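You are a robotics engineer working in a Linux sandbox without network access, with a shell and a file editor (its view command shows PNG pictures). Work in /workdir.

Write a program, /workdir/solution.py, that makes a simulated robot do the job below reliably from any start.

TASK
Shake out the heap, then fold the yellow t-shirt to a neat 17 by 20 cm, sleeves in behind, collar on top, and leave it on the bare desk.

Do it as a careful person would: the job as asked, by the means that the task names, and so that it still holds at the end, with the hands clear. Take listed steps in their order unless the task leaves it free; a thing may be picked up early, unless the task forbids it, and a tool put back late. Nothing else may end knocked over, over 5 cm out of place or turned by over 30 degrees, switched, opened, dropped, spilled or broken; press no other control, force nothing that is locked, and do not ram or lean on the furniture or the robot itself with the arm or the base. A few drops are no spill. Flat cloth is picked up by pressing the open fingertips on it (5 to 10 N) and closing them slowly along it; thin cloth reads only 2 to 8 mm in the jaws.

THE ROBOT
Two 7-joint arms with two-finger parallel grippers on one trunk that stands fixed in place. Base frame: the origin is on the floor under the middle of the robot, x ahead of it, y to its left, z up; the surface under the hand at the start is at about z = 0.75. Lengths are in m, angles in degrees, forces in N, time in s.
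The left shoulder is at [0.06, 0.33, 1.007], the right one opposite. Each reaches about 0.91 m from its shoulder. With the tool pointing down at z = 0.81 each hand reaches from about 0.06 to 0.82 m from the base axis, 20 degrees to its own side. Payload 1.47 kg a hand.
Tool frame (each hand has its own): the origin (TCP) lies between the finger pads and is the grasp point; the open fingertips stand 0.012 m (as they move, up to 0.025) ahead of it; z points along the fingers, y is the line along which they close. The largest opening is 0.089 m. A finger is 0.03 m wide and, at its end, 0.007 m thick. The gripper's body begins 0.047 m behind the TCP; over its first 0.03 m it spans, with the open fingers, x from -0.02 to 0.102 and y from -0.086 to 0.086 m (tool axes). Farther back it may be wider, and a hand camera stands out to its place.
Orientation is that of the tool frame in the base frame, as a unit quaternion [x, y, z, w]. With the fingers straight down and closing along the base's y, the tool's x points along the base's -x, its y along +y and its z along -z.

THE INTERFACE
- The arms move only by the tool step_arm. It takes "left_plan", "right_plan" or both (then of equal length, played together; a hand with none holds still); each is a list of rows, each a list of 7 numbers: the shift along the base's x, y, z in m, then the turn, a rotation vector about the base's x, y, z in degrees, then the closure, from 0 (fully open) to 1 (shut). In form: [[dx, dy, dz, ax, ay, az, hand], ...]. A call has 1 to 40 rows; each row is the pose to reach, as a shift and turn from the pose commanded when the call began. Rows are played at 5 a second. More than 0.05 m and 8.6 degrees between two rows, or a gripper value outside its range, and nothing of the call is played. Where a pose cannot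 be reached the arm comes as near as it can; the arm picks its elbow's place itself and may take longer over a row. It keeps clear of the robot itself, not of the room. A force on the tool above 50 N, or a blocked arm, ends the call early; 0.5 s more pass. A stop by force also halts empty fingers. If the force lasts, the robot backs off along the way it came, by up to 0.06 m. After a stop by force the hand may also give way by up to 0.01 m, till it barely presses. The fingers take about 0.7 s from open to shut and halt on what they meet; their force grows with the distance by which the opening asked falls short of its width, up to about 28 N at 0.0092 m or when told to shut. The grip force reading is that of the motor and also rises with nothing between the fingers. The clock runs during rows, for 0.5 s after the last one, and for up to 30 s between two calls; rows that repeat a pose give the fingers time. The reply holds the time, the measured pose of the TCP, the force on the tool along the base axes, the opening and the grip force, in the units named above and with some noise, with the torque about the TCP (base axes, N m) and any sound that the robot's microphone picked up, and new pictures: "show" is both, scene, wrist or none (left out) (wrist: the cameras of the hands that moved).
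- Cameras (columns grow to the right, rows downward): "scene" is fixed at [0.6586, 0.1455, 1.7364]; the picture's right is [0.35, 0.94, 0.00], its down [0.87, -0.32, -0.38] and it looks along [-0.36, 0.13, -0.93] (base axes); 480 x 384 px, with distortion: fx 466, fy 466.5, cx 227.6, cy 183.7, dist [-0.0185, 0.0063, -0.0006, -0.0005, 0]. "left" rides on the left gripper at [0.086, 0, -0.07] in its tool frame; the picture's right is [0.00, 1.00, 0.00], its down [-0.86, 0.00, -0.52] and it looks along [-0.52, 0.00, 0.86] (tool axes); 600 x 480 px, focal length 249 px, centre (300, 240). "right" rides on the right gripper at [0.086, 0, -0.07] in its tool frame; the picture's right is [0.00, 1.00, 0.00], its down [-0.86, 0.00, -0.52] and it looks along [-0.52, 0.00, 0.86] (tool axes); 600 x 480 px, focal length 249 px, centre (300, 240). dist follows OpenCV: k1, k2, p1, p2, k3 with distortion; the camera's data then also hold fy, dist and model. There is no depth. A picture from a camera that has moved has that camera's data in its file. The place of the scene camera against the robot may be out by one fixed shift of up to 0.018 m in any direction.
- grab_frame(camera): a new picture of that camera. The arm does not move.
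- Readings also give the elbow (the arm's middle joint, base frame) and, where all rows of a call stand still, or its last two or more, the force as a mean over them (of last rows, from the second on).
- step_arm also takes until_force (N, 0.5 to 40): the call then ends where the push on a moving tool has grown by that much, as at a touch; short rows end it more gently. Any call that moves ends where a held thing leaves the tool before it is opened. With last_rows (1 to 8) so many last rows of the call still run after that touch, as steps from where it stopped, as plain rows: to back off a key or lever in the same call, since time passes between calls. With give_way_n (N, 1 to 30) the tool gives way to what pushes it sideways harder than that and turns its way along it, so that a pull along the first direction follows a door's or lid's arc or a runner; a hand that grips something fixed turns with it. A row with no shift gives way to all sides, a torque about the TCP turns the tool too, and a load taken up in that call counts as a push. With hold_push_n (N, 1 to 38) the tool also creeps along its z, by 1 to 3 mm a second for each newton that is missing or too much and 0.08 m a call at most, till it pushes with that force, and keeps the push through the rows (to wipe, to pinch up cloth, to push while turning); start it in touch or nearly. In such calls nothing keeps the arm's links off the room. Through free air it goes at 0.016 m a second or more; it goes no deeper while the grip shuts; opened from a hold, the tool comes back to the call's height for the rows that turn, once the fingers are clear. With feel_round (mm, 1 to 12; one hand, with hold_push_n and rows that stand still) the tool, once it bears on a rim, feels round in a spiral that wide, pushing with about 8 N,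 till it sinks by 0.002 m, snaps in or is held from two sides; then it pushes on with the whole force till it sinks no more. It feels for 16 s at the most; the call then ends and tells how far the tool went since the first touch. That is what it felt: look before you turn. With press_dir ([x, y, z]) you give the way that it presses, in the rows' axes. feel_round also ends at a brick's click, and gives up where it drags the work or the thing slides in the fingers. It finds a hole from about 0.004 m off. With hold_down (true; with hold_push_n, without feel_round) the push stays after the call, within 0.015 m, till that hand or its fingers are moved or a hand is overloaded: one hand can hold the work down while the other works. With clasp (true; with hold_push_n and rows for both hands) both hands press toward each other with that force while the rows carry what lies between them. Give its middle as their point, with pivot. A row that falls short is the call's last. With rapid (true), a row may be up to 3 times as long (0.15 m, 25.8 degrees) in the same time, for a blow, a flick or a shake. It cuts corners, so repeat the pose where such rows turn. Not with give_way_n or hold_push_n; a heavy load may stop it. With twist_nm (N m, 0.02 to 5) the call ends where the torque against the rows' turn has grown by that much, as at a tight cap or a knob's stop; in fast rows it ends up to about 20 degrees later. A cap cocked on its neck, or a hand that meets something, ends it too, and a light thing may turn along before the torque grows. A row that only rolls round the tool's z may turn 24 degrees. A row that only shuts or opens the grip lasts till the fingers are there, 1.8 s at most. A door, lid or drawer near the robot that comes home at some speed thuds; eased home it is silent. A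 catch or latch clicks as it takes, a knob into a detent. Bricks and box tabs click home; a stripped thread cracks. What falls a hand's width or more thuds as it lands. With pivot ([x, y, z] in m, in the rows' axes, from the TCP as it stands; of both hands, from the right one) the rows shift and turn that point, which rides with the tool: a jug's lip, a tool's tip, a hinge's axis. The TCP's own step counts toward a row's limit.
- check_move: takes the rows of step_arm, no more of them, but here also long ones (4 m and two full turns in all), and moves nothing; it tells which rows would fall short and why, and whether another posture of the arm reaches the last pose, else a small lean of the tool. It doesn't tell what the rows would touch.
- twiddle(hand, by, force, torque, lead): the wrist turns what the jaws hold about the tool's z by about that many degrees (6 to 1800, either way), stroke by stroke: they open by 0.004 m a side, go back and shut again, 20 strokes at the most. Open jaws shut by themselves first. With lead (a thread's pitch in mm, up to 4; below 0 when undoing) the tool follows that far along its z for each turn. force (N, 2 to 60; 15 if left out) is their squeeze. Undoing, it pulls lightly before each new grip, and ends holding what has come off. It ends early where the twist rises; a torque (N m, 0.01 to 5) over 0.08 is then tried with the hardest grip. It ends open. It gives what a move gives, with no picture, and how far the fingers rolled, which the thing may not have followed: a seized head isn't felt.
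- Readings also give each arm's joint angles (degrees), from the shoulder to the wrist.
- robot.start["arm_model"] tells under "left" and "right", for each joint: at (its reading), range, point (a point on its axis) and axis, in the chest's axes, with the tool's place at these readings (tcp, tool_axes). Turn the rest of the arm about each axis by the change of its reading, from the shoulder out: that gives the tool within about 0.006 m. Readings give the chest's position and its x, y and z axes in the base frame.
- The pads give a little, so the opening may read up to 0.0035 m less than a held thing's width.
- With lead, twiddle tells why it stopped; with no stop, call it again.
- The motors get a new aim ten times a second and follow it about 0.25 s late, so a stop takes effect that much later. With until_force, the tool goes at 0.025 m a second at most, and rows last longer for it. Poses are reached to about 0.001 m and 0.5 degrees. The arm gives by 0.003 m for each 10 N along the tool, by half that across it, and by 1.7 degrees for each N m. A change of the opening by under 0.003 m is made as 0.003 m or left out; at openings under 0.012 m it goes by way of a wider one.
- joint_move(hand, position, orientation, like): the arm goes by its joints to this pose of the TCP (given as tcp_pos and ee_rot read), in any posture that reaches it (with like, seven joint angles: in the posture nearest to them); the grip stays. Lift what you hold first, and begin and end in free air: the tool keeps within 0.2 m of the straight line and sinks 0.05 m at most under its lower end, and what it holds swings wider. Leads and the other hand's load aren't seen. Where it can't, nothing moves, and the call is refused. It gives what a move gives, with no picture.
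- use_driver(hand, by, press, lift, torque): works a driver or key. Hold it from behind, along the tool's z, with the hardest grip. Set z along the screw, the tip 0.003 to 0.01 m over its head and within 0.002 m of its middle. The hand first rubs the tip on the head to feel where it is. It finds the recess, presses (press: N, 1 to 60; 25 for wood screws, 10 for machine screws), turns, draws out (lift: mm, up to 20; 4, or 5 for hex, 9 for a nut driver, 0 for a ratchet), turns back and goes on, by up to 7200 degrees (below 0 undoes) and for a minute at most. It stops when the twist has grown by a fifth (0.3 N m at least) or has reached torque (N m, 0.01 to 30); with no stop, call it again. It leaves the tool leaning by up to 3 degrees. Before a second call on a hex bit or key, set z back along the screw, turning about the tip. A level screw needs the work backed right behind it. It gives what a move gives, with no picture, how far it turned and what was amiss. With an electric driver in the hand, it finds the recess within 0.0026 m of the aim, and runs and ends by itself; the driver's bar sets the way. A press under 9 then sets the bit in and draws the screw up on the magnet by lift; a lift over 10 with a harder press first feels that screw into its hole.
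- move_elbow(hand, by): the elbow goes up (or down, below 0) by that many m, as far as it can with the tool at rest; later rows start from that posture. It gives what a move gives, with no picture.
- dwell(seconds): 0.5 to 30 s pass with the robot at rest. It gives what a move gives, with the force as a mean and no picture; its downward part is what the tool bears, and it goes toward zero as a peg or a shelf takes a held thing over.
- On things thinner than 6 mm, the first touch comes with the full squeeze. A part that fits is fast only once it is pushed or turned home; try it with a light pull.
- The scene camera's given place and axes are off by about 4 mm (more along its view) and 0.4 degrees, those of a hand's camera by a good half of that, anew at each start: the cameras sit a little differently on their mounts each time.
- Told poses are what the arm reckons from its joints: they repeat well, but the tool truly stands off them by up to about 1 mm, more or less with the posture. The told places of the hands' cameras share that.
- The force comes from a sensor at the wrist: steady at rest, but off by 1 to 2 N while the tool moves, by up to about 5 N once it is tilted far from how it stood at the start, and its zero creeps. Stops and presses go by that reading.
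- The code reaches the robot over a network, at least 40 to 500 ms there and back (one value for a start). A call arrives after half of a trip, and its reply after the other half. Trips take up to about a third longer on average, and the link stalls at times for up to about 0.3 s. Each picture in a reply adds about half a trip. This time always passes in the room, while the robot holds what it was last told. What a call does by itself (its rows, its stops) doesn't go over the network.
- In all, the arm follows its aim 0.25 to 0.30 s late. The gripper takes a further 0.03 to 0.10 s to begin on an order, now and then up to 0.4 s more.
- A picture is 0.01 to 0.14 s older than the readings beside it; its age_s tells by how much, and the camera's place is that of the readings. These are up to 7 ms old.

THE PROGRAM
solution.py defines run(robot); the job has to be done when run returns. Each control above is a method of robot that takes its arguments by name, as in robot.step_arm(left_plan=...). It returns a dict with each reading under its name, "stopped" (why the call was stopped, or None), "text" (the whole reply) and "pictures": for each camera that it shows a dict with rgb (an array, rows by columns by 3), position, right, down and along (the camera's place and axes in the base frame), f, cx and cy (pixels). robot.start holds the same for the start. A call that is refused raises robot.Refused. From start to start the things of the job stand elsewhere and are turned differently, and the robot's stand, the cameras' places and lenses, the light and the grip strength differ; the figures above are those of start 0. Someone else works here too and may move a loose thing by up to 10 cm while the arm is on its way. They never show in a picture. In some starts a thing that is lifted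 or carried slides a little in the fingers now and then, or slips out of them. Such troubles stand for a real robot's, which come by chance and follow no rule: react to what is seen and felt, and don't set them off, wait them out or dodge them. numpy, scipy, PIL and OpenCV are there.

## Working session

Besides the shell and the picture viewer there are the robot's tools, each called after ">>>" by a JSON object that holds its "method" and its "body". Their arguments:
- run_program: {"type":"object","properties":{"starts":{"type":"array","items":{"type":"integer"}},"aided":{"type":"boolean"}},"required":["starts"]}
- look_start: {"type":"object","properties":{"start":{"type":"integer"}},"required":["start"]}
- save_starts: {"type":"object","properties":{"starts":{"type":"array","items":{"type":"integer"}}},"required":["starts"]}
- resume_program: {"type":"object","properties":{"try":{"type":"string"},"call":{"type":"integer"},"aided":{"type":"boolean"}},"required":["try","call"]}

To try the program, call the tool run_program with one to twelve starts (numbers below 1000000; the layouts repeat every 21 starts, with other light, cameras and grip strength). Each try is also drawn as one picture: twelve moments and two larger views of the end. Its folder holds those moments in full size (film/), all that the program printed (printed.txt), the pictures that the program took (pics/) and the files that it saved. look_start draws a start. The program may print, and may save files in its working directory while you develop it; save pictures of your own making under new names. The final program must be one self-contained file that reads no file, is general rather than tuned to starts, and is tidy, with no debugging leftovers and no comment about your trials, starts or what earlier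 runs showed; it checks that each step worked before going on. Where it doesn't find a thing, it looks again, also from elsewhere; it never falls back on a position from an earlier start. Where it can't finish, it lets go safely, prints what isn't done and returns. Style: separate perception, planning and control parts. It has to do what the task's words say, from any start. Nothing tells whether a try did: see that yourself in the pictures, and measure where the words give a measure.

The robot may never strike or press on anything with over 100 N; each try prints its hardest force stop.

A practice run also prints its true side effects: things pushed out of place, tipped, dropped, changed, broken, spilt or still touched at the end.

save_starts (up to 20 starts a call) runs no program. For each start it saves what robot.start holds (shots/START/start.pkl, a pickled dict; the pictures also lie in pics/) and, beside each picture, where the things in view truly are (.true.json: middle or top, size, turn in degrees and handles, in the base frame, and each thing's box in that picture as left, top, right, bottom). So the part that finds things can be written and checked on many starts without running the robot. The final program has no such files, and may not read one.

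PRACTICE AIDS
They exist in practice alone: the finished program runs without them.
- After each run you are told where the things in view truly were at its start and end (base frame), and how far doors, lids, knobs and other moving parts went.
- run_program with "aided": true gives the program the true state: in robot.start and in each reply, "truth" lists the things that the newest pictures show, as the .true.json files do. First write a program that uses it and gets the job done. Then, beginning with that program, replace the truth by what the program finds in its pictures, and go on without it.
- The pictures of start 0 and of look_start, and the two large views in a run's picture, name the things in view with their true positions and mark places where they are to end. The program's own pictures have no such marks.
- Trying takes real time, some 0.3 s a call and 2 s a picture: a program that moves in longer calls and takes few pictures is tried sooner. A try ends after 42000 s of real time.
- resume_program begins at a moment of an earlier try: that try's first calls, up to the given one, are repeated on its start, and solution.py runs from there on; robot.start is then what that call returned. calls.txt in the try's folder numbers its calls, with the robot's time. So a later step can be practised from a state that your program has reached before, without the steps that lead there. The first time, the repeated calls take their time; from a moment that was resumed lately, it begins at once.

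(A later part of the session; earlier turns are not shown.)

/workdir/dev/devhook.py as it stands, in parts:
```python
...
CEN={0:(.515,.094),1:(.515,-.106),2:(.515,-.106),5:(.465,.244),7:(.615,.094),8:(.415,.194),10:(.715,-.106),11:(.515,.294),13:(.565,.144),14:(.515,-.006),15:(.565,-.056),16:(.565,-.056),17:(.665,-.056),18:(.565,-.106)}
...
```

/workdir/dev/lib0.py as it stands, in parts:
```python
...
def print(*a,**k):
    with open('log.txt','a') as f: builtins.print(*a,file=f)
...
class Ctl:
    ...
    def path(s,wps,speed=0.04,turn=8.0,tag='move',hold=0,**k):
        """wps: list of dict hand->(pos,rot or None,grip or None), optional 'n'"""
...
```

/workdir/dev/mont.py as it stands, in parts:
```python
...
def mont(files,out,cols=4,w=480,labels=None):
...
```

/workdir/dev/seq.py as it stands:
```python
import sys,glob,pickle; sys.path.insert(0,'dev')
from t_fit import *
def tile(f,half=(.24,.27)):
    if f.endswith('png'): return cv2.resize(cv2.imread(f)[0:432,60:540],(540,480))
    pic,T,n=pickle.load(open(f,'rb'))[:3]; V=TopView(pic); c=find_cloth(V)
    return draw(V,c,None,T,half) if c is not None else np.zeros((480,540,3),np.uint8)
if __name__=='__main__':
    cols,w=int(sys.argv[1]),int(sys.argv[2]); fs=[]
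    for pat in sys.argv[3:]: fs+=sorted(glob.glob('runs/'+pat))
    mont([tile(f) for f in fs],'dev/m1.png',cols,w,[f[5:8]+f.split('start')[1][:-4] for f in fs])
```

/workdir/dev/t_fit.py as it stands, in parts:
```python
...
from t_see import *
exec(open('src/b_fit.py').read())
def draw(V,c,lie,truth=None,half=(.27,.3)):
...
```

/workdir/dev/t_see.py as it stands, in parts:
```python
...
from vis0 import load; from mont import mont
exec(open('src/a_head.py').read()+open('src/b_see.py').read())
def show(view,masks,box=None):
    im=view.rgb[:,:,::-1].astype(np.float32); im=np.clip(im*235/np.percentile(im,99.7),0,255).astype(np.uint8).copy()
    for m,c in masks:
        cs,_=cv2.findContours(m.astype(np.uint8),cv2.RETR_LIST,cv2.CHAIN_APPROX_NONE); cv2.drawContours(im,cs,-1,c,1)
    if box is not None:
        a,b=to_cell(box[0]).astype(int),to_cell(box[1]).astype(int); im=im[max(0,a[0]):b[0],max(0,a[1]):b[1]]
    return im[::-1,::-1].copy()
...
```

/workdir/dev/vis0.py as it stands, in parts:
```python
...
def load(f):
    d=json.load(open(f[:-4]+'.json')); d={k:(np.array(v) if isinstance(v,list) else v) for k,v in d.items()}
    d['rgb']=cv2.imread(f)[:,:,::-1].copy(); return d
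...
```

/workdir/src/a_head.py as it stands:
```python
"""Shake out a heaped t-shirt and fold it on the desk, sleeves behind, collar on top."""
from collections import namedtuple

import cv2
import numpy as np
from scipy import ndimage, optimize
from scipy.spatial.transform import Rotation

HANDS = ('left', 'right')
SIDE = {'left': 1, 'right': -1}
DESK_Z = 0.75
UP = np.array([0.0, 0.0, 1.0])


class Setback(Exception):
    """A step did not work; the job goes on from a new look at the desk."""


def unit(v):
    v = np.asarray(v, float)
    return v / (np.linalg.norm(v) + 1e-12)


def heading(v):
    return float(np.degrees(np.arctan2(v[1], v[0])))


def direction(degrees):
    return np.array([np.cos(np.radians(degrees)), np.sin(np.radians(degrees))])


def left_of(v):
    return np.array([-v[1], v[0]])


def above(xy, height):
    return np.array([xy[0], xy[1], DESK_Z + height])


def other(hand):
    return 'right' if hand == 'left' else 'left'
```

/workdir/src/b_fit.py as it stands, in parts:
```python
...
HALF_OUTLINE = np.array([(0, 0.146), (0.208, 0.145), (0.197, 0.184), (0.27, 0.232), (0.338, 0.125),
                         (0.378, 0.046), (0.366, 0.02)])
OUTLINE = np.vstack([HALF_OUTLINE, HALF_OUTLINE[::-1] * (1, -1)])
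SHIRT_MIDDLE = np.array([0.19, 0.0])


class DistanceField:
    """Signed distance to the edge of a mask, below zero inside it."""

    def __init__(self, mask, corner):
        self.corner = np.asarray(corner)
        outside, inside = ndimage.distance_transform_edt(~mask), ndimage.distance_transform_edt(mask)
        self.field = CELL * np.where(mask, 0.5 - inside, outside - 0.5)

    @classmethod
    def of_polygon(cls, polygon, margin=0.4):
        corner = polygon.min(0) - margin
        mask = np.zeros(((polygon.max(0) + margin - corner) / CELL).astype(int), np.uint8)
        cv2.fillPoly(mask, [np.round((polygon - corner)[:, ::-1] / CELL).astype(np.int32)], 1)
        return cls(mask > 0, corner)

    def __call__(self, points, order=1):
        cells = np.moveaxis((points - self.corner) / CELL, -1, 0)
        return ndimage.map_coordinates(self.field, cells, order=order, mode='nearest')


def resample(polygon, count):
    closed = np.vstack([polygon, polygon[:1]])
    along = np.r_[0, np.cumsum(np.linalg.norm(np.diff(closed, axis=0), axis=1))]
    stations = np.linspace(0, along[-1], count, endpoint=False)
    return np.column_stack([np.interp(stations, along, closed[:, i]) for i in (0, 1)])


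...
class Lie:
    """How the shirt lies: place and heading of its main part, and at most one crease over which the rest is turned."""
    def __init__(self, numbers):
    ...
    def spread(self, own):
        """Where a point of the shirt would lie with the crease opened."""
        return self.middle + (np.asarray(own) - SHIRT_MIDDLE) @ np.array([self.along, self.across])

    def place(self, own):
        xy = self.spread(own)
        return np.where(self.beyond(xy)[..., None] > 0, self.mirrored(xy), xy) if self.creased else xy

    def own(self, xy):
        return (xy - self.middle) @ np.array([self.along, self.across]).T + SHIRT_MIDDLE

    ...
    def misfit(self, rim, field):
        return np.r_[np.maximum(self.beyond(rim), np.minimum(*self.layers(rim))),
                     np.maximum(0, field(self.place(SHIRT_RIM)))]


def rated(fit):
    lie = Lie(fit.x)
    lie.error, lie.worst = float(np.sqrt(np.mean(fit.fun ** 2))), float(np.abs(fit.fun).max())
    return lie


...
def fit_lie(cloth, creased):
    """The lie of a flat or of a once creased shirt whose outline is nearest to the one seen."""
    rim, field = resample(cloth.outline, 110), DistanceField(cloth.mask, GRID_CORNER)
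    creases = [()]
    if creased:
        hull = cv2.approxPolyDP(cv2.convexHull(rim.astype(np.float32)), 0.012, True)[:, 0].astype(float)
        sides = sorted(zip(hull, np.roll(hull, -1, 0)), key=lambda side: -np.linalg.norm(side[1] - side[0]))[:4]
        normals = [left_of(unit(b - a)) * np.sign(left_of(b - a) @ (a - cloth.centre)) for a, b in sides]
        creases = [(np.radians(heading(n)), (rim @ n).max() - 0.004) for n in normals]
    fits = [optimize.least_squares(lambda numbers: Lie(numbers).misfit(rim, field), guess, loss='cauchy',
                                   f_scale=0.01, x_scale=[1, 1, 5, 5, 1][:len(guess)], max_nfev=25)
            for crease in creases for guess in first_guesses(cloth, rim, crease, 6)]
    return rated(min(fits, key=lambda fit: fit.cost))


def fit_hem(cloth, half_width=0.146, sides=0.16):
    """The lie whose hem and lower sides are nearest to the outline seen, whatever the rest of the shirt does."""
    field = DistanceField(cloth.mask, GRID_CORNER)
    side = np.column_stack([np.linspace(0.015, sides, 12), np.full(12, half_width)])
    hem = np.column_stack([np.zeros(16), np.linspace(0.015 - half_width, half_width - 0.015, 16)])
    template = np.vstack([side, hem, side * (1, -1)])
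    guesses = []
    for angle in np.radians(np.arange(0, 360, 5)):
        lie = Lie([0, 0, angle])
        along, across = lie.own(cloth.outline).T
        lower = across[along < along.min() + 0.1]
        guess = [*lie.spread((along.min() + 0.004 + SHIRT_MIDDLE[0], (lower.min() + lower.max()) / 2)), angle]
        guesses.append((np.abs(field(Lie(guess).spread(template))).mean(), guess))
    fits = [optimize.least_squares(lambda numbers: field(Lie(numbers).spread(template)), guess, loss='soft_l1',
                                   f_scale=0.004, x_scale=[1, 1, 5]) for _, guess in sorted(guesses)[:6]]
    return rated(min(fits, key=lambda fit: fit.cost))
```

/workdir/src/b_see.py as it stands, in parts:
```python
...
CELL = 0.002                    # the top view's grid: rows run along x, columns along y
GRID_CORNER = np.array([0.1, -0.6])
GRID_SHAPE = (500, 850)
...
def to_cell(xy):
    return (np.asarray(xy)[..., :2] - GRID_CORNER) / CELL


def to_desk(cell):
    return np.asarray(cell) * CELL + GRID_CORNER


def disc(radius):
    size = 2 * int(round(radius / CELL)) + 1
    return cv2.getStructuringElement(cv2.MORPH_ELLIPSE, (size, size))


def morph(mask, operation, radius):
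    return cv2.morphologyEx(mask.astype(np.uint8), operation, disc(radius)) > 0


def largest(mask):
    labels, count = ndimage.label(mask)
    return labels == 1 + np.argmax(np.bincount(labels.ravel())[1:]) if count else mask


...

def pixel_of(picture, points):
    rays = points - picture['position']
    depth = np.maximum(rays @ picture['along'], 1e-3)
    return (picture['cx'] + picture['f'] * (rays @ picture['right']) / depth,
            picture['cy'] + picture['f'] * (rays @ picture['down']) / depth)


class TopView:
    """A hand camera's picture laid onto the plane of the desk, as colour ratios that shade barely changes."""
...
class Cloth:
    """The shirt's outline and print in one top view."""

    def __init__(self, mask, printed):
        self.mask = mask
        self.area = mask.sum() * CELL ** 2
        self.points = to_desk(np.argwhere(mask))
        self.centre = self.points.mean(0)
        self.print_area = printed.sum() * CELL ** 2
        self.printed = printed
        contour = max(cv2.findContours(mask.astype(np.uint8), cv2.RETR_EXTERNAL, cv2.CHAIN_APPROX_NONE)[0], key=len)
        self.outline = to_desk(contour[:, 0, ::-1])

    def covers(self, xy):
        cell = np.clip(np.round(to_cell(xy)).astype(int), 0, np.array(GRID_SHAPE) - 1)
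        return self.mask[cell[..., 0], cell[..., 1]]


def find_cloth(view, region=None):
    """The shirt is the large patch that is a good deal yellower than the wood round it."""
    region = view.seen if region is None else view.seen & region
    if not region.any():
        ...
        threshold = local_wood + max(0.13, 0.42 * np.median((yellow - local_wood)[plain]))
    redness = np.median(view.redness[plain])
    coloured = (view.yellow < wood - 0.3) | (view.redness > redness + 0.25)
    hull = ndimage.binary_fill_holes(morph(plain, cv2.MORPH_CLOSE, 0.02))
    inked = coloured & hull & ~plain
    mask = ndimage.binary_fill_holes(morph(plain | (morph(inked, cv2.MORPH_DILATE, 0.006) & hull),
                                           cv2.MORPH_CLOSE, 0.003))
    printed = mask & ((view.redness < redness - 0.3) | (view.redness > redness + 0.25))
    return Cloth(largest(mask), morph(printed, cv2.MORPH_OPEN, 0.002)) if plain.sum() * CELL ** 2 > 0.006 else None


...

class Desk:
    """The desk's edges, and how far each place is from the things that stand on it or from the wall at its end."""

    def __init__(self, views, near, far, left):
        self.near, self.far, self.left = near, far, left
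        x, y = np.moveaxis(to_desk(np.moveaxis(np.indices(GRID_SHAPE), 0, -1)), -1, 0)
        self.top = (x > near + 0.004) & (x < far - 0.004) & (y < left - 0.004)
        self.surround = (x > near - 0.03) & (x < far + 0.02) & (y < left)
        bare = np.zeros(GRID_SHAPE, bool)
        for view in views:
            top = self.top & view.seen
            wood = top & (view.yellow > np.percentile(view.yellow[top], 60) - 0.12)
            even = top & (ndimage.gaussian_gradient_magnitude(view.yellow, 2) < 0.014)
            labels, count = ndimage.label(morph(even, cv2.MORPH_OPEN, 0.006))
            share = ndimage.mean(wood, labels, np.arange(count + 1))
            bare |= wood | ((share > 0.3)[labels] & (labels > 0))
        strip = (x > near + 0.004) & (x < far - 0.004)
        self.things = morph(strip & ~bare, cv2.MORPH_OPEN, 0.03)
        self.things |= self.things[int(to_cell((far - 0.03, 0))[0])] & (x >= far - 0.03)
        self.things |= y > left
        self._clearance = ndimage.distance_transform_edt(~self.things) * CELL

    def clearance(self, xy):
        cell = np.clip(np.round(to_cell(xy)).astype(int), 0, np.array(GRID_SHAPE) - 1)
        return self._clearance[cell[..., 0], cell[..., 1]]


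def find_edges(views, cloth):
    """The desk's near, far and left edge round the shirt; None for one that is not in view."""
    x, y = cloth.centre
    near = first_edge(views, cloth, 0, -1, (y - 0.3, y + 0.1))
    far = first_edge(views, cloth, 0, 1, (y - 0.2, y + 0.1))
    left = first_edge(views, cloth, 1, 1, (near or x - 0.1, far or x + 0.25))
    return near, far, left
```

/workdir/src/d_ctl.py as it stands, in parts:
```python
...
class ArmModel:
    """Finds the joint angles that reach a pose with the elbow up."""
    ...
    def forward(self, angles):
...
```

View /workdir/dev/m2.png

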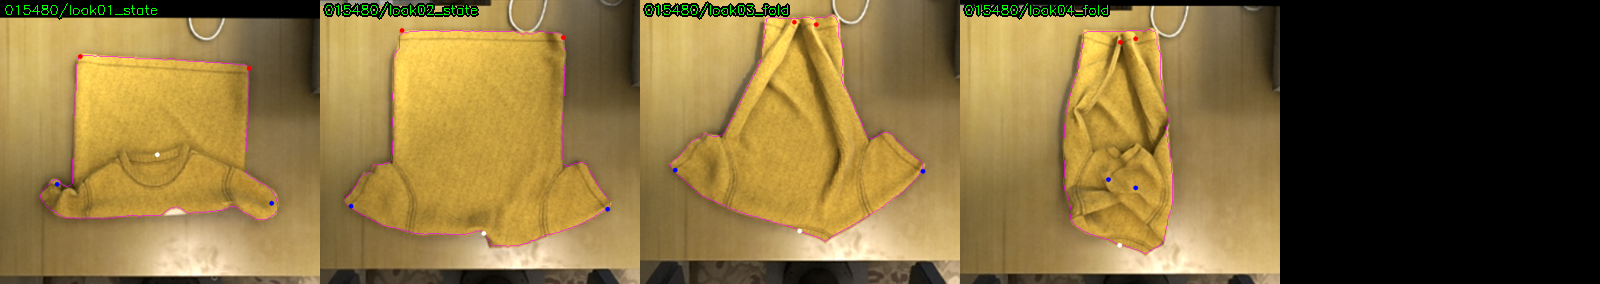

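View /workdir/dev/m1.png

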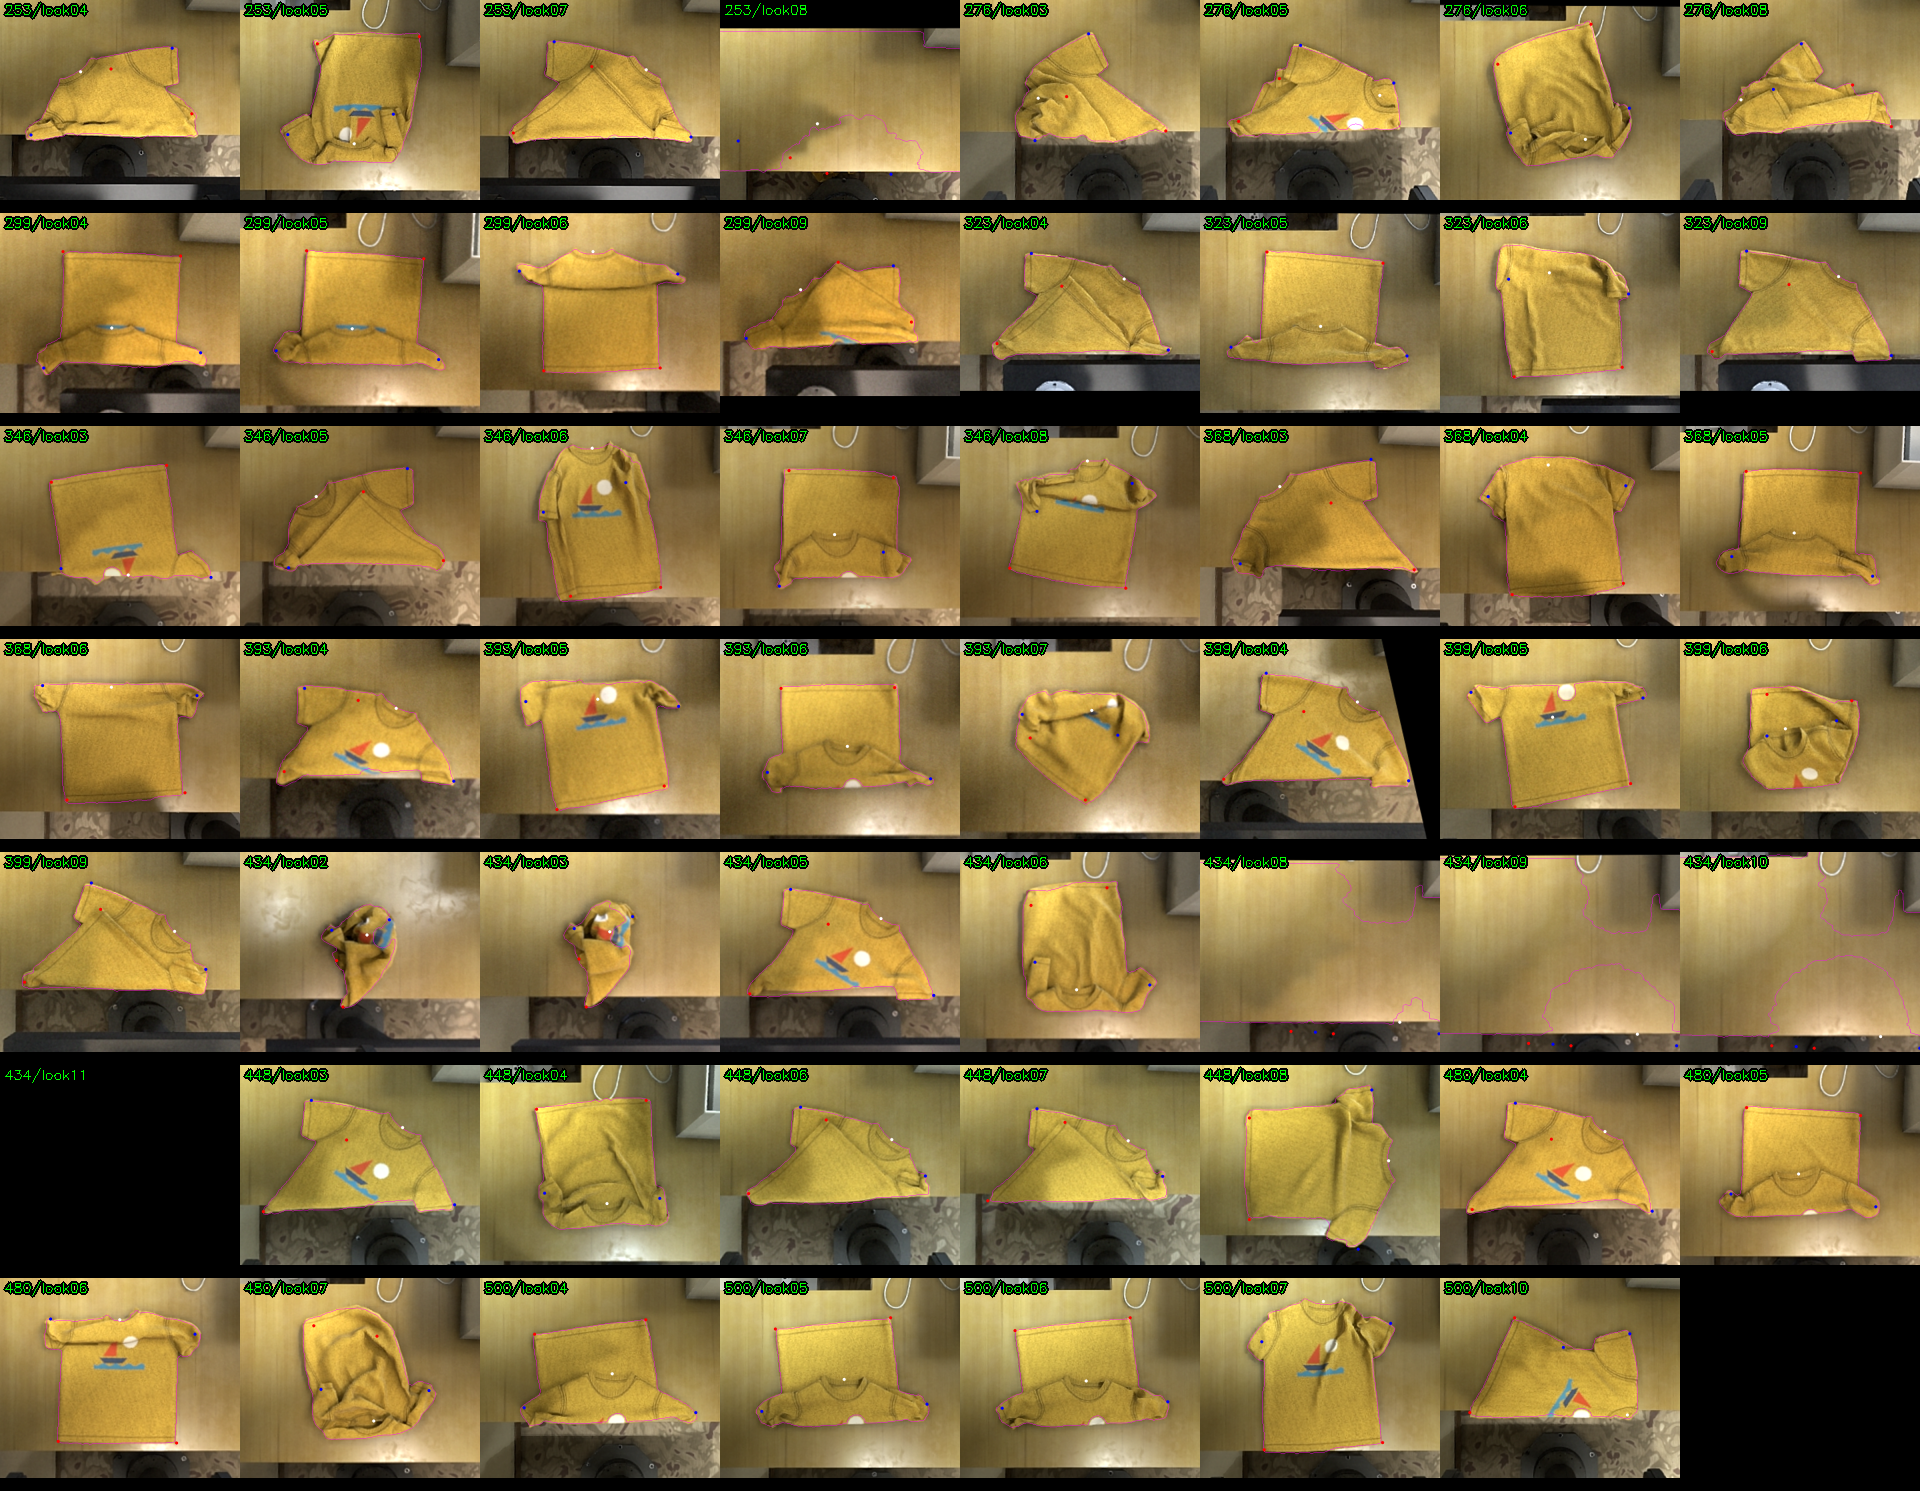

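```bash
cd /workdir; for s in 253 434; do echo == $s; grep -v "^#" runs/010_start$s/log.txt | cut -c1-170 | grep -n -E "SETBACK|LAY|SHOULD|STRETCH|FAR|TEXT|END|CORNER" | tail -22 | cut -c1-200; done
```

```text
== 253
18:   TEXT ["stopped in row 3 (left hand): the force on the tool changed by as much as was asked; the commanded pose now lies on the row's line, as far along as the tool got
19:   TEXT ["stopped in row 2 (right hand): the force on the tool changed by as much as was asked; the commanded pose now lies on the row's line, as far along as the tool go
20:END [0.38406897 0.035     ]
21:STRETCH 0.159 [np.float64(0.05), np.float64(0.1), np.float64(0.95)]
23:CORNER left [0.65325637 0.12713067]
24:   TEXT ["stopped in row 2 (left hand): the force on the tool changed by as much as was asked; the commanded pose now lies on the row's line, as far along as the tool got
26:FAR [ 0.47204249 -0.07039546] 0.40153138027988405
27:   TEXT ["stopped in row 2 (right hand): the force on the tool changed by as much as was asked; the commanded pose now lies on the row's line, as far along as the tool go
28:END [0.302 0.005]
29:STRETCH 0.446 [np.float64(0.15), np.float64(0.2), np.float64(0.2), np.float64(0.45), np.float64(0.65), np.float64(0.9), np.float64(1.5)]
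32:LAY 1 0.115
33:SHOULDERS [array([0.494, 0.042]), array([ 0.35 , -0.144])] 0.23522754940695192 [np.float64(0.34961040689522394), np.float64(0.5006338377759905)]
34:   TEXT ["stopped in row 3 (left hand): the force on the tool changed by as much as was asked; the commanded pose now lies on the row's line, as far along as the tool got
35:   TEXT ["stopped in row 3 (right hand): the force on the tool changed by as much as was asked; the commanded pose now lies on the row's line, as far along as the tool go
36:END [0.61914286 0.125     ]
37:STRETCH 0.233 [np.float64(0.05), np.float64(0.05), np.float64(0.6), np.float64(1.3)]
38:   TEXT ['the left forearm leant on something, up to 64 N', 'hardest press of base, trunk or arm so far: 63 N', 'stops so far: 1', 'stopped in row 7 (left hand): the arm 
39:SETBACK stopped in row 7 (left hand): the arm was blocked; the commanded pose is now the measured one
40:   TEXT ['hardest press of base, trunk or arm so far: 63 N', 'stops so far: 1']
41:   TEXT ['hardest press of base, trunk or arm so far: 63 N', 'stops so far: 1']
42:   TEXT ['hardest press of base, trunk or arm so far: 63 N', 'stops so far: 1']
43:   TEXT ['hardest press of base, trunk or arm so far: 63 N', 'stops so far: 1']
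== 434
19:LAY -1 0.085
20:SHOULDERS [array([0.514, 0.112]), array([ 0.408, -0.034])] 0.18042172818150248 [np.float64(0.3650412312139853), np.float64(0.40627096096748094)]
21:   TEXT ["stopped in row 3 (left hand): the force on the tool changed by as much as was asked; the commanded pose now lies on the row's line, as far along as the tool got
22:   TEXT ["stopped in row 3 (right hand): the force on the tool changed by as much as was asked; the commanded pose now lies on the row's line, as far along as the tool go
23:END [0.38206897 0.138     ]
24:STRETCH 0.178 [np.float64(-0.05), np.float64(0.1), np.float64(0.35), np.float64(1.5)]
26:CORNER left [ 0.43388428 -0.04211222]
27:   TEXT ["stopped in row 3 (left hand): the force on the tool changed by as much as was asked; the commanded pose now lies on the row's line, as far along as the tool got
29:FAR [0.41494232 0.08537972] 0.3484204700957484
30:   TEXT ["stopped in row 3 (right hand): the force on the tool changed by as much as was asked; the commanded pose now lies on the row's line, as far along as the tool go
31:END [0.302 0.108]
32:STRETCH 0.38 [np.float64(0.15), np.float64(0.1), np.float64(0.0), np.float64(0.0), np.float64(0.7), np.float64(1.25)]
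35:CORNER left [ 0.31405058 -0.11823311]
36:   TEXT ["stopped in row 3 (left hand): the force on the tool changed by as much as was asked; the commanded pose now lies on the row's line, as far along as the tool got
37:SETBACK missed
39:CORNER left [0.30905745 0.21334999]
40:   TEXT ["stopped in row 3 (left hand): the force on the tool changed by as much as was asked; the commanded pose now lies on the row's line, as far along as the tool got
41:SETBACK missed
43:CORNER left [0.51757734 0.0512066 ]
44:   TEXT ["stopped in row 3 (left hand): the force on the tool changed by as much as was asked; the commanded pose now lies on the row's line, as far along as the tool got
45:SETBACK missed
46:SETBACK no shirt
```

```bash
cd /workdir; python3 - <<'E'
import sys,glob,pickle; sys.path.insert(0,'dev')
from seq import *
fs=sorted(glob.glob('runs/013*/look*'))
mont([tile(f) for f in fs[1:7]],'dev/m2.png',6,280,[f.split('start')[1][:-4] for f in fs[1:7]])
ims=[];L=[];R=[]
for k in '253/04 253/07 276/05 299/09 323/04 323/09 346/05 368/03 393/04 399/04 399/09 434/05 448/03 448/06 448/07 480/04'.split():
    s,n=k.split('/'); pic,T,_=pickle.load(open(f'runs/010_start{s}/look{n}_state.pkl','rb')); V=TopView(pic); c=find_cloth(V); lie=fit_lie(c,True)
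    R.append((k,lie.numbers))
    a,b=np.meshgrid(np.arange(0.40,0.27,-0.001),np.arange(-0.08,0.08,0.001),indexing='ij')
    cell=to_cell(lie.place(np.dstack([a,b]))).astype(np.float32)
    im=cv2.remap(V.rgb,cell[...,1],cell[...,0],cv2.INTER_LINEAR)[:,:,::-1]; im=np.clip(im*240./np.percentile(im,99),0,255).astype(np.uint8)
    ims.append(im); L.append(f'{k} e{lie.error*1000:.1f} p{c.print_area*1e4:.0f}')
pickle.dump(R,open('/tmp/lies.pkl','wb'))
mont(ims,'dev/m1.png',6,240,L)
st=pickle.load(open('shots/0/start.pkl','rb'))
exec(open('src/c_plan.py').read()); exec(open('src/d_ctl.py').read()); M=ArmModel(st,'left'); print(np.round(M.forward(np.zeros(7))[2],3))
E
```

```text
[[ 0.06   0.33   1.007]
 [ 0.06   0.33   1.007]
 [ 0.06   0.33   1.3  ]
 [ 0.113  0.33   1.3  ]
 [ 0.035  0.33   1.643]
 [ 0.035  0.33   1.643]
 [-0.041  0.33   1.74 ]]
```

View /workdir/dev/m1.png

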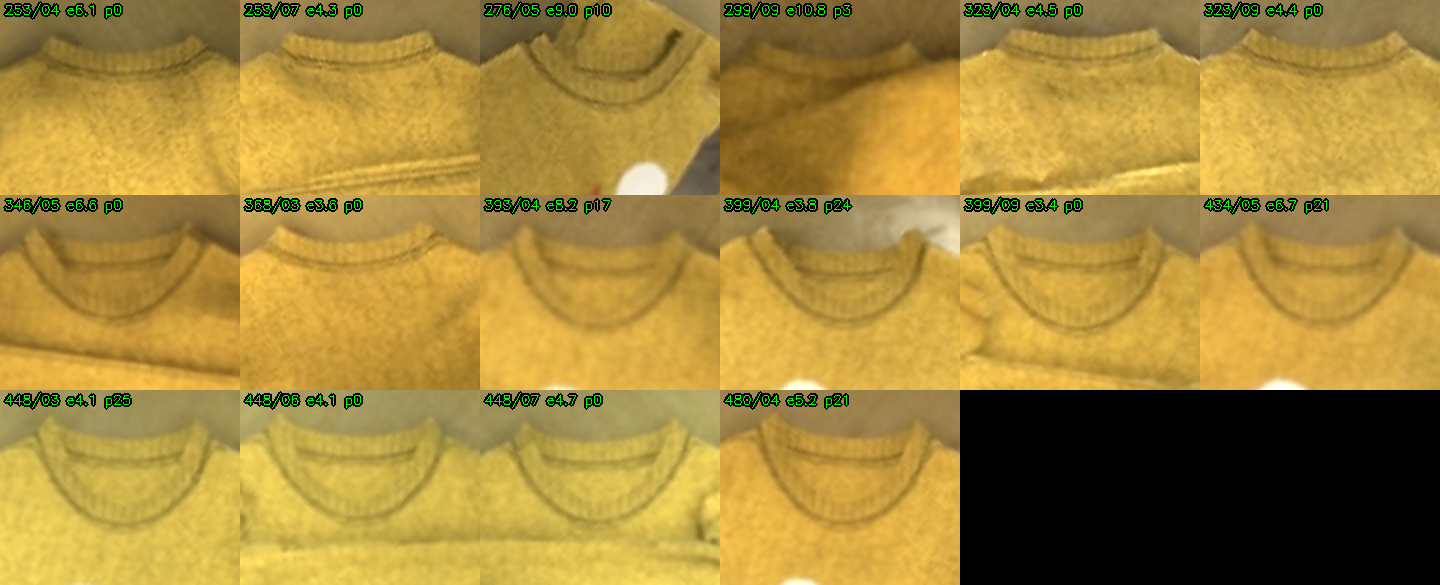

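View /workdir/dev/m2.png

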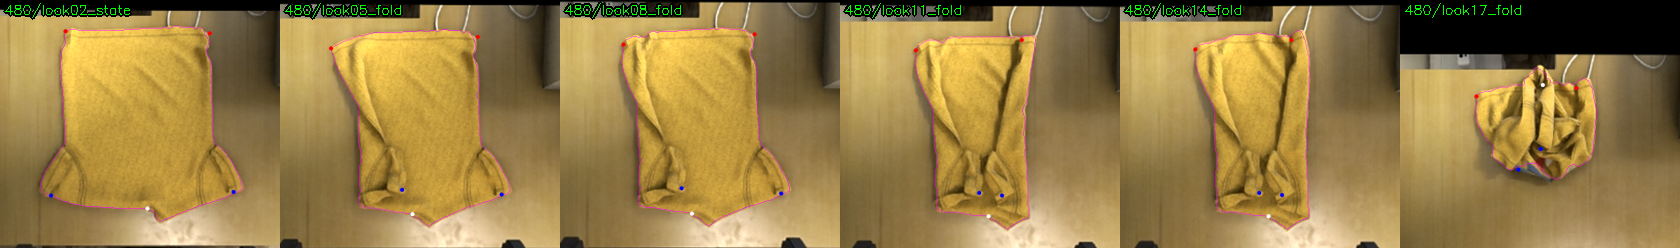

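```bash
cd /workdir; python3 - <<'E'
import re
s=open('src/b_see.py').read()
s=s.replace('''    def __init__(self, mask, printed):
        self.mask = mask
''','''    def __init__(self, view, mask, printed):
        self.view, self.mask = view, mask
''').replace('''        self.printed = printed
''','').replace('''        self.outline = to_desk(contour[:, 0, ::-1])

    def covers(self, xy):
        cell = np.clip(np.round(to_cell(xy)).astype(int), 0, np.array(GRID_SHAPE) - 1)
        return self.mask[cell[..., 0], cell[..., 1]]
''','''        self.outline = to_desk(contour[:, 0, ::-1])
        self.field = DistanceField(mask, GRID_CORNER)
        steepness = ndimage.maximum_filter(ndimage.gaussian_gradient_magnitude(view.yellow, 1.0), 3)
        self.sharpness = float(np.median(steepness[contour[:, 0, 1], contour[:, 0, 0]]))

    def just_inside(self, xy, depth=0.018):
        """The place nearest to xy that lies so deep inside the outline."""
        ring = self.points[np.argsort(np.abs(self.field(self.points) + depth))[:len(self.outline) * 2]]
        return ring[np.argmin(np.linalg.norm(ring - xy, axis=1))]
''').replace('''    return Cloth(largest(mask), morph(printed, cv2.MORPH_OPEN, 0.002)) if plain.sum() * CELL ** 2 > 0.006 else None
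''','''    cloth = Cloth(view, largest(mask), morph(printed, cv2.MORPH_OPEN, 0.002))
    return cloth if 0.006 < cloth.area < 0.16 and cloth.sharpness > 0.0 else None
''')
f=open('src/b_fit.py').read()
i,j=f.index('class DistanceField'),f.index('def resample')
df=f[i:j]; f=f[:i]+f[j:]
s=s.replace('def pixel_of',df+'def pixel_of')
f=f.replace("rim, field = resample(cloth.outline, 110), DistanceField(cloth.mask, GRID_CORNER)","rim = resample(cloth.outline, 110)").replace("misfit(rim, field), guess","misfit(rim, cloth.field), guess")
f=f[:f.index('def fit_hem')]+'''def stretch_of(start, end, count=12):
    return np.linspace(start, end, count)


def fit_template(cloth, template, guesses):
    """The lie near one of the guesses that brings points of the shirt's edge nearest to the outline seen."""
    fits = [optimize.least_squares(lambda numbers: cloth.field(Lie(numbers).spread(template)), guess, loss='soft_l1',
                                   f_scale=0.004, x_scale=[1, 1, 5]) for guess in guesses]
    return rated(min(fits, key=lambda fit: fit.cost))


def fit_hem(cloth):
    """The lie whose hem and lower sides fit the outline, whatever the rest of the shirt does."""
    side = np.linspace((0.015, HEM), (0.16, HEM), 12)
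    template = np.vstack([side, side * (1, -1), np.linspace((0, 0.015 - HEM), (0, HEM - 0.015), 16)])
    guesses = []
    for angle in np.radians(np.arange(0, 360, 5)):
        lie = Lie([0, 0, angle])
        along, across = lie.own(cloth.outline).T
        lower = across[along < along.min() + 0.1]
        guess = [*lie.spread((along.min() + 0.004 + SHIRT_MIDDLE[0], (lower.min() + lower.max()) / 2)), angle]
        guesses.append((np.abs(cloth.field(Lie(guess).spread(template))).mean(), guess))
    return fit_template(cloth, template, [guess for _, guess in sorted(guesses)[:6]])


def seam_contrast(cloth, lie, centre, radii, sweep):
    """How much darker than its sides the best matching arc near a seam of the collar is."""
    angles = np.radians(np.linspace(-sweep, sweep, 31))
    normals = np.column_stack([-np.cos(angles), np.sin(angles)])
    steps = np.arange(-0.012, 0.0121, 0.001)
    arcs = (centre, 0) + normals * radii + np.stack(np.meshgrid(steps, steps), -1).reshape(-1, 1, 2)
    outer, seam, inner = (ndimage.map_coordinates(
        cloth.view.light, np.moveaxis(to_cell(lie.place(arcs + aside * normals)), -1, 0), order=1)
        for aside in (0.005, 0, -0.005))
    return float(np.percentile(np.minimum(outer, inner) - seam, 30, axis=1).max())
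'''
f=f.replace('''def stretch_of(start, end, count=12):
    return np.linspace(start, end, count)


''','').replace("SHIRT_MIDDLE = np.array([0.19, 0.0])","SHIRT_MIDDLE = np.array([0.19, 0.0])\nHEM = HALF_OUTLINE[0, 1]")
open('src/b_see.py','w').write(s); open('src/b_fit.py','w').write(f)
E
cat dev/t_see.py | head -12
cat > dev/t_neck.py <<'E'
import sys,glob,pickle,time; sys.path.insert(0,'dev')
from t_fit import *
fs=[f for f in sorted(glob.glob('runs/010*/look*state*')) if not f.split('/')[-1].startswith('look01')]+glob.glob('runs/01[345]*/look02*')
for f in fs:
    pic,T,_=pickle.load(open(f,'rb')); V=TopView(pic); c=find_cloth(V); k=f.split('start')[1][:-10]
    if c is None: print(k,None); continue
    if c.area<0.035 or c.sharpness<0.03: print(k,'area %.3f sharp %.3f'%(c.area,c.sharpness)); continue
    t=time.time(); L=[fit_lie(c,x) for x in (False,True)]; lie=min(L,key=lambda l:l.error+0.002*l.creased); h=fit_hem(c); t=time.time()-t
    ok=np.linalg.norm(lie.place((0.365,0))-T['neck'][:2])<0.04
    print(k,'a%.0f s%.0f fl%.1f cr%.1f hem%.1f'%(c.area*1e3,c.sharpness*1e3,L[0].error*1e3,L[1].error*1e3,h.error*1e3),'ok' if ok else 'XX','deep%.0f sh%.0f p%.0f'%(1e3*seam_contrast(c,lie,0.378,(0.065,0.056),55),1e3*seam_contrast(c,lie,0.378,(0.026,0.06),35),c.print_area*1e4))
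print(t)
E
python3 dev/t_neck.py
```

```text
import sys,glob,time; sys.path.insert(0,'dev')
from vis0 import load; from mont import mont
exec(open('src/a_head.py').read()+open('src/b_see.py').read())
def show(view,masks,box=None):
    im=view.rgb[:,:,::-1].astype(np.float32); im=np.clip(im*235/np.percentile(im,99.7),0,255).astype(np.uint8).copy()
    for m,c in masks:
        cs,_=cv2.findContours(m.astype(np.uint8),cv2.RETR_LIST,cv2.CHAIN_APPROX_NONE); cv2.drawContours(im,cs,-1,c,1)
    if box is not None:
        a,b=to_cell(box[0]).astype(int),to_cell(box[1]).astype(int); im=im[max(0,a[0]):b[0],max(0,a[1]):b[1]]
    return im[::-1,::-1].copy()
if __name__=='__main__':
  ims=[];L=[]
253/look04 a68 s81 fl64.9 cr6.1 hem16.5 ok deep-24 sh62 p0
253/look05 a86 s90 fl36.4 cr16.4 hem13.8 XX deep-17 sh-10 p24
253/look07 a72 s89 fl60.9 cr4.3 hem16.6 ok deep-12 sh86 p0
253/look08 None
276/look03 a59 s86 fl72.3 cr21.8 hem18.7 XX deep-61 sh-32 p0
276/look05 a60 s87 fl76.2 cr9.0 hem13.3 ok deep-10 sh41 p10
276/look06 a88 s86 fl38.0 cr15.3 hem7.4 XX deep-34 sh-44 p0
276/look08 a50 s92 fl81.5 cr22.8 hem19.4 ok deep-15 sh-31 p0
299/look04 a88 s84 fl37.0 cr7.6 hem1.2 ok deep-11 sh55 p3
299/look05 a88 s85 fl38.2 cr4.9 hem1.3 ok deep-12 sh32 p7
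299/look06 a88 s92 fl34.0 cr9.9 hem1.7 XX deep-25 sh-10 p0
299/look09 a60 s87 fl60.3 cr10.8 hem16.0 ok deep-21 sh44 p3
323/look04 a75 s90 fl47.7 cr4.5 hem18.1 ok deep-7 sh62 p0
323/look05 a87 s89 fl38.9 cr4.6 hem1.4 ok deep-3 sh69 p0
323/look06 a91 s90 fl32.7 cr15.8 hem2.2 ok deep-21 sh-13 p0
323/look09 a80 s90 fl43.8 cr4.4 hem19.4 ok deep-13 sh74 p0
346/look03 a82 s82 fl47.3 cr14.1 hem1.7 XX deep-14 sh0 p21
346/look05 a70 s89 fl63.1 cr6.6 hem16.3 ok deep60 sh63 p0
346/look06 a95 s91 fl27.9 cr13.8 hem9.8 ok deep-12 sh47 p23
346/look07 a80 s87 fl46.7 cr14.8 hem2.2 ok deep33 sh34 p0
346/look08 a84 s80 fl39.2 cr16.7 hem2.1 XX deep-10 sh-13 p13
368/look03 a84 s79 fl46.7 cr3.6 hem20.7 ok deep-13 sh68 p0
368/look04 a103 s94 fl14.8 cr9.4 hem4.7 ok deep-7 sh-10 p0
368/look05 a83 s89 fl44.7 cr5.1 hem2.3 ok deep-19 sh67 p0
368/look06 a95 s87 fl30.5 cr6.0 hem2.7 XX deep-8 sh-11 p0
393/look04 a71 s81 fl62.2 cr8.2 hem16.7 ok deep46 sh60 p17
393/look05 a94 s91 fl30.6 cr7.8 hem1.4 ok deep-18 sh-1 p23
393/look06 a81 s84 fl48.1 cr6.4 hem2.0 ok deep48 sh-21 p0
393/look07 a65 s82 fl62.0 cr19.1 hem10.4 XX deep-14 sh-14 p6
399/look04 a84 s116 fl48.6 cr3.8 hem15.5 ok deep69 sh54 p24
399/look05 a92 s89 fl38.2 cr7.1 hem2.6 ok deep-27 sh-1 p24
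399/look06 a61 s82 fl65.1 cr26.2 hem10.1 XX deep-16 sh-11 p5
399/look09 a75 s81 fl60.8 cr3.4 hem15.5 ok deep79 sh73 p0
434/look02 area 0.026 sharp 0.143
434/look03 area 0.024 sharp 0.110
434/look05 a79 s78 fl53.8 cr6.7 hem18.3 ok deep61 sh68 p21
434/look06 a85 s85 fl41.5 cr16.9 hem9.2 XX deep0 sh-13 p0
434/look08 None
434/look09 None
434/look10 None
434/look11 None
448/look03 a84 s77 fl47.8 cr4.1 hem20.4 ok deep68 sh79 p25
448/look04 a91 s84 fl29.1 cr16.7 hem3.7 XX deep-19 sh-19 p0
448/look06 a70 s74 fl66.1 cr4.1 hem14.4 ok deep60 sh76 p0
448/look07 a67 s74 fl68.6 cr4.7 hem14.5 ok deep59 sh73 p0
448/look08 a107 s90 fl12.1 cr7.0 hem7.0 ok deep-3 sh64 p0
480/look04 a78 s80 fl55.6 cr5.2 hem17.3 ok deep65 sh70 p21
480/look05 a83 s83 fl44.9 cr6.5 hem1.4 ok deep85 sh80 p0
480/look06 a100 s92 fl22.1 cr10.4 hem2.3 XX deep-17 sh-8 p22
480/look07 a79 s80 fl45.8 cr18.0 hem12.4 XX deep-25 sh-14 p0
500/look04 a78 s91 fl51.6 cr4.7 hem1.8 ok deep86 sh84 p1
500/look05 a83 s89 fl48.4 cr3.8 hem0.9 ok deep78 sh28 p0
500/look06 a83 s91 fl48.3 cr4.0 hem1.1 ok deep83 sh22 p0
500/look07 a107 s101 fl16.0 cr6.4 hem2.6 XX deep-15 sh-7 p23
500/look10 a76 s89 fl62.7 cr3.8 hem23.2 ok deep-3 sh-9 p19
480/look02 a112 s89 fl10.7 cr6.6 hem2.9 ok deep-21 sh16 p0
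480/look02 a108 s83 fl15.5 cr8.9 hem2.9 ok deep-6 sh-5 p0
480/look02 a113 s86 fl11.3 cr6.5 hem2.6 ok deep-14 sh-15 p0
0.6865730285644531
```

```bash
cd /workdir; sed -i 's/cloth.sharpness > 0.0 /cloth.sharpness > 0.04 /' src/b_see.py; python3 - <<'E'
s=open('src/b_see.py').read()
i,j=s.index('class Desk'),s.index('def find_edges')
s=s[:i]+'''class Desk:
    """The desk's edges and the wall at its end, with the distances to what stands on it and to what lies on it."""

    def __init__(self, views, cloth, near, far, left):
        self.near, self.far, self.left = near, far, left
        x, y = np.moveaxis(to_desk(np.moveaxis(np.indices(GRID_SHAPE), 0, -1)), -1, 0)
        strip = (x > near + 0.004) & (x < far - 0.004)
        self.surround = (x > near - 0.07) & (x < far + 0.02) & (y < left)
        bare, thin = np.zeros(GRID_SHAPE, bool), np.zeros(GRID_SHAPE, bool)
        for view in views:
            top = strip & (y < left - 0.004) & view.seen
            wood = top & (view.yellow > np.percentile(view.yellow[top], 60) - 0.12)
            even = top & (ndimage.gaussian_gradient_magnitude(view.yellow, 2) < 0.014)
            labels, count = ndimage.label(morph(even, cv2.MORPH_OPEN, 0.006))
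            share = ndimage.mean(wood, labels, np.arange(count + 1))
            bare |= wood | ((share > 0.3)[labels] & (labels > 0))
            pale = cv2.morphologyEx(view.yellow, cv2.MORPH_BLACKHAT, disc(0.008)) > 0.15
            thin |= pale & morph(top, cv2.MORPH_ERODE, 0.008)
        tall = morph(strip & ~bare, cv2.MORPH_OPEN, 0.03)
        tall |= tall[int(to_cell((far - 0.03, 0))[0])] & (x >= far - 0.03)
        labels, _ = ndimage.label(thin & ~morph(cloth.mask, cv2.MORPH_DILATE, 0.05), np.ones((3, 3)))
        thin = (np.bincount(labels.ravel()) > 80)[labels] & (labels > 0)
        self.clearance = DistanceField(tall | (y > left), GRID_CORNER)
        self.bareness = DistanceField(tall | thin | (y > left), GRID_CORNER)

    def inset(self, xy):
        """How far places lie inside the near and the far edge."""
        x = np.asarray(xy)[..., 0]
        return np.minimum(x - self.near, self.far - x)


'''+s[j:]
s=s.replace("cells = np.moveaxis((points - self.corner) / CELL, -1, 0)","cells = np.moveaxis((np.atleast_2d(points)[..., :2] - self.corner) / CELL, -1, 0)")
open('src/b_see.py','w').write(s)
E
ls runs/009_start0/pics runs/010_start480/pics | grep png | head -20 | tr '\n' ' '
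cat > dev/t_desk.py <<'E'
import sys,glob,pickle,time; sys.path.insert(0,'dev')
from t_fit import *
from devhook import CEN
def survey(d):
    fs=[f for f in sorted(glob.glob(d+'/pics/*left.png')) if '/000_' not in f][:3]; V=[TopView(load(f)) for f in fs]; c=find_cloth(V[-1]); e=find_edges(V,c)
    return V,Desk(V,c,*e)
if __name__=='__main__':
    ims=[];L=[];DS={}
    for d in sorted(glob.glob('runs/010*')):
        n=int(d.split('start')[1]); V,D=survey(d); cx,cy=CEN.get(n%21,(.665,-.156)); DS[n%21]=D
        ims.append(show(V[1],[(D.bareness.field<0,(0,0,255)),(D.clearance.field<0,(0,255,0))],((cx-.25,cy-.5),(cx+.25,cy+.66)))); L.append(f'{n%21} {D.near-cx+.223:.3f} {D.far-cx-.223:.3f} {D.left-cy-.64:.3f}')
    mont(ims,'dev/m1.png',3,500,L)
E
python3 dev/t_desk.py
```

```text
ls: cannot access 'runs/009_start0/pics': No such file or directory
ls: cannot access 'runs/010_start480/pics': No such file or directory
Traceback (most recent call last):
  File "/workdir/dev/t_desk.py", line 10, in <module>
    n=int(d.split('start')[1]); V,D=survey(d); cx,cy=CEN.get(n%21,(.665,-.156)); DS[n%21]=D
                                    ~~~~~~^^^
  File "/workdir/dev/t_desk.py", line 5, in survey
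    fs=[f for f in sorted(glob.glob(d+'/pics/*left.png')) if '/000_' not in f][:3]; V=[TopView(load(f)) for f in fs]; c=find_cloth(V[-1]); e=find_edges(V,c)
                                                                                                                                   ~^^^^
IndexError: list index out of range
```

View /workdir/dev/m1.png

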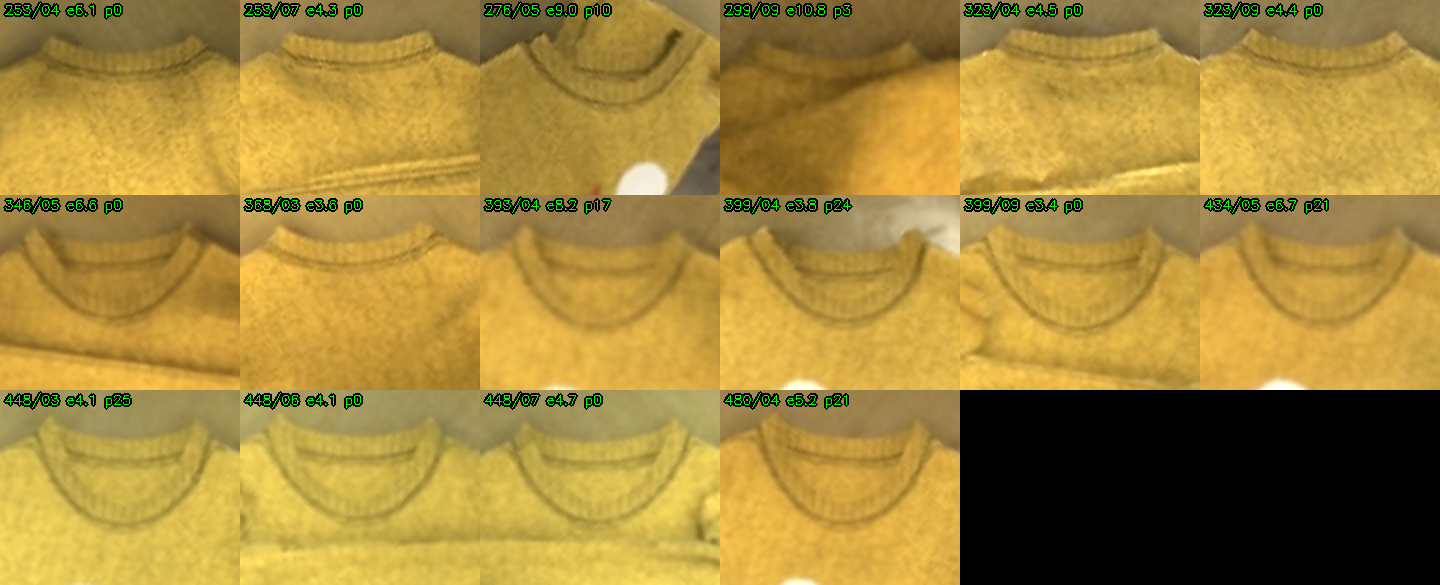

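```bash
cd /workdir; ls runs/009_start0 runs/010_start480 runs/016_start480 | tr '\n' ' '; cat dev/exp9.py; tail -17 dev/t_see.py; df -h . | tail -1
```

```text
runs/009_start0: calls.txt film.png log.txt printed.txt solution.py  runs/010_start480: calls.txt film.png log.txt look01_state.pkl look02_rope.pkl look03_rope.pkl look04_state.pkl look05_state.pkl look06_state.pkl look07_state.pkl printed.txt solution.py  runs/016_start480: calls.txt film film.png log.txt look01_fold.pkl look04_fold.pkl pics printed.txt snap02_mid.png snap03_end.png snap05_final.png solution.py 

import sys; sys.path.insert(0,'/workdir/dev')
from devhook import *
def job(robot):
    H=Hands(robot)
    H.raise_straight(0.36)
    y=min(H.pose('left').tip[1],0.4)-0.04
    H.straighten('right',Pose(np.array([0.36,-0.33,1.12]),10,15))
    H.straighten('left',Pose(np.array([0.45,y,1.2]),0,20))
    H.picture('left')
    H.move({'left':Pose(np.array([0.50,y-0.2,1.2]),0,20)})
    H.picture('left')
def run(robot): guard(job,robot)
  ims=[];L=[]
  for s in [0,3,5,7,8,10,11,13,14,15,17,20]:
    fs=sorted(glob.glob(f'runs/009_start{s}/pics/*left.png'))[1:]
    V=[TopView(load(f)) for f in fs]; c=find_cloth(V[0])
    e=find_edges(V,c); print(s,*find_cloth.dbg,[x and round(x,3) for x in e],end='')
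    x,y=c.centre
    for a in ((0,-1,(y-.3,y+.1)),(0,1,(y-.2,y+.1)),(1,1,(x-.1,x+.25))):
        first_edge(V,c,*a); print('  ',np.round(first_edge.dbg,3),end='')
    print()
    ims.append(show(V[0],[(c.mask,(255,0,255))],(c.centre-[.14,.18],c.centre+[.14,.18]))); L.append(str(s))
  for s in [211, 253, 295, 337, 379, 421]:
   for f in [sorted(glob.glob(f'runs/008_start{s}/pics/*left.png'))[i] for i in (1,3)]:
    V=TopView(load(f)); c=find_cloth(V)
    if c is None: print(f,'none'); continue
    print(s,*find_cloth.dbg,c.print_area)
    ims.append(show(V,[(c.mask,(255,0,255)),(c.printed,(0,255,0))],(c.centre-[.21,.27],c.centre+[.21,.27]))); L.append(str(s))
  mont(ims,'dev/m1.png',6,300,L)
/dev/vda        252G  1.8G   80G   3% /
```

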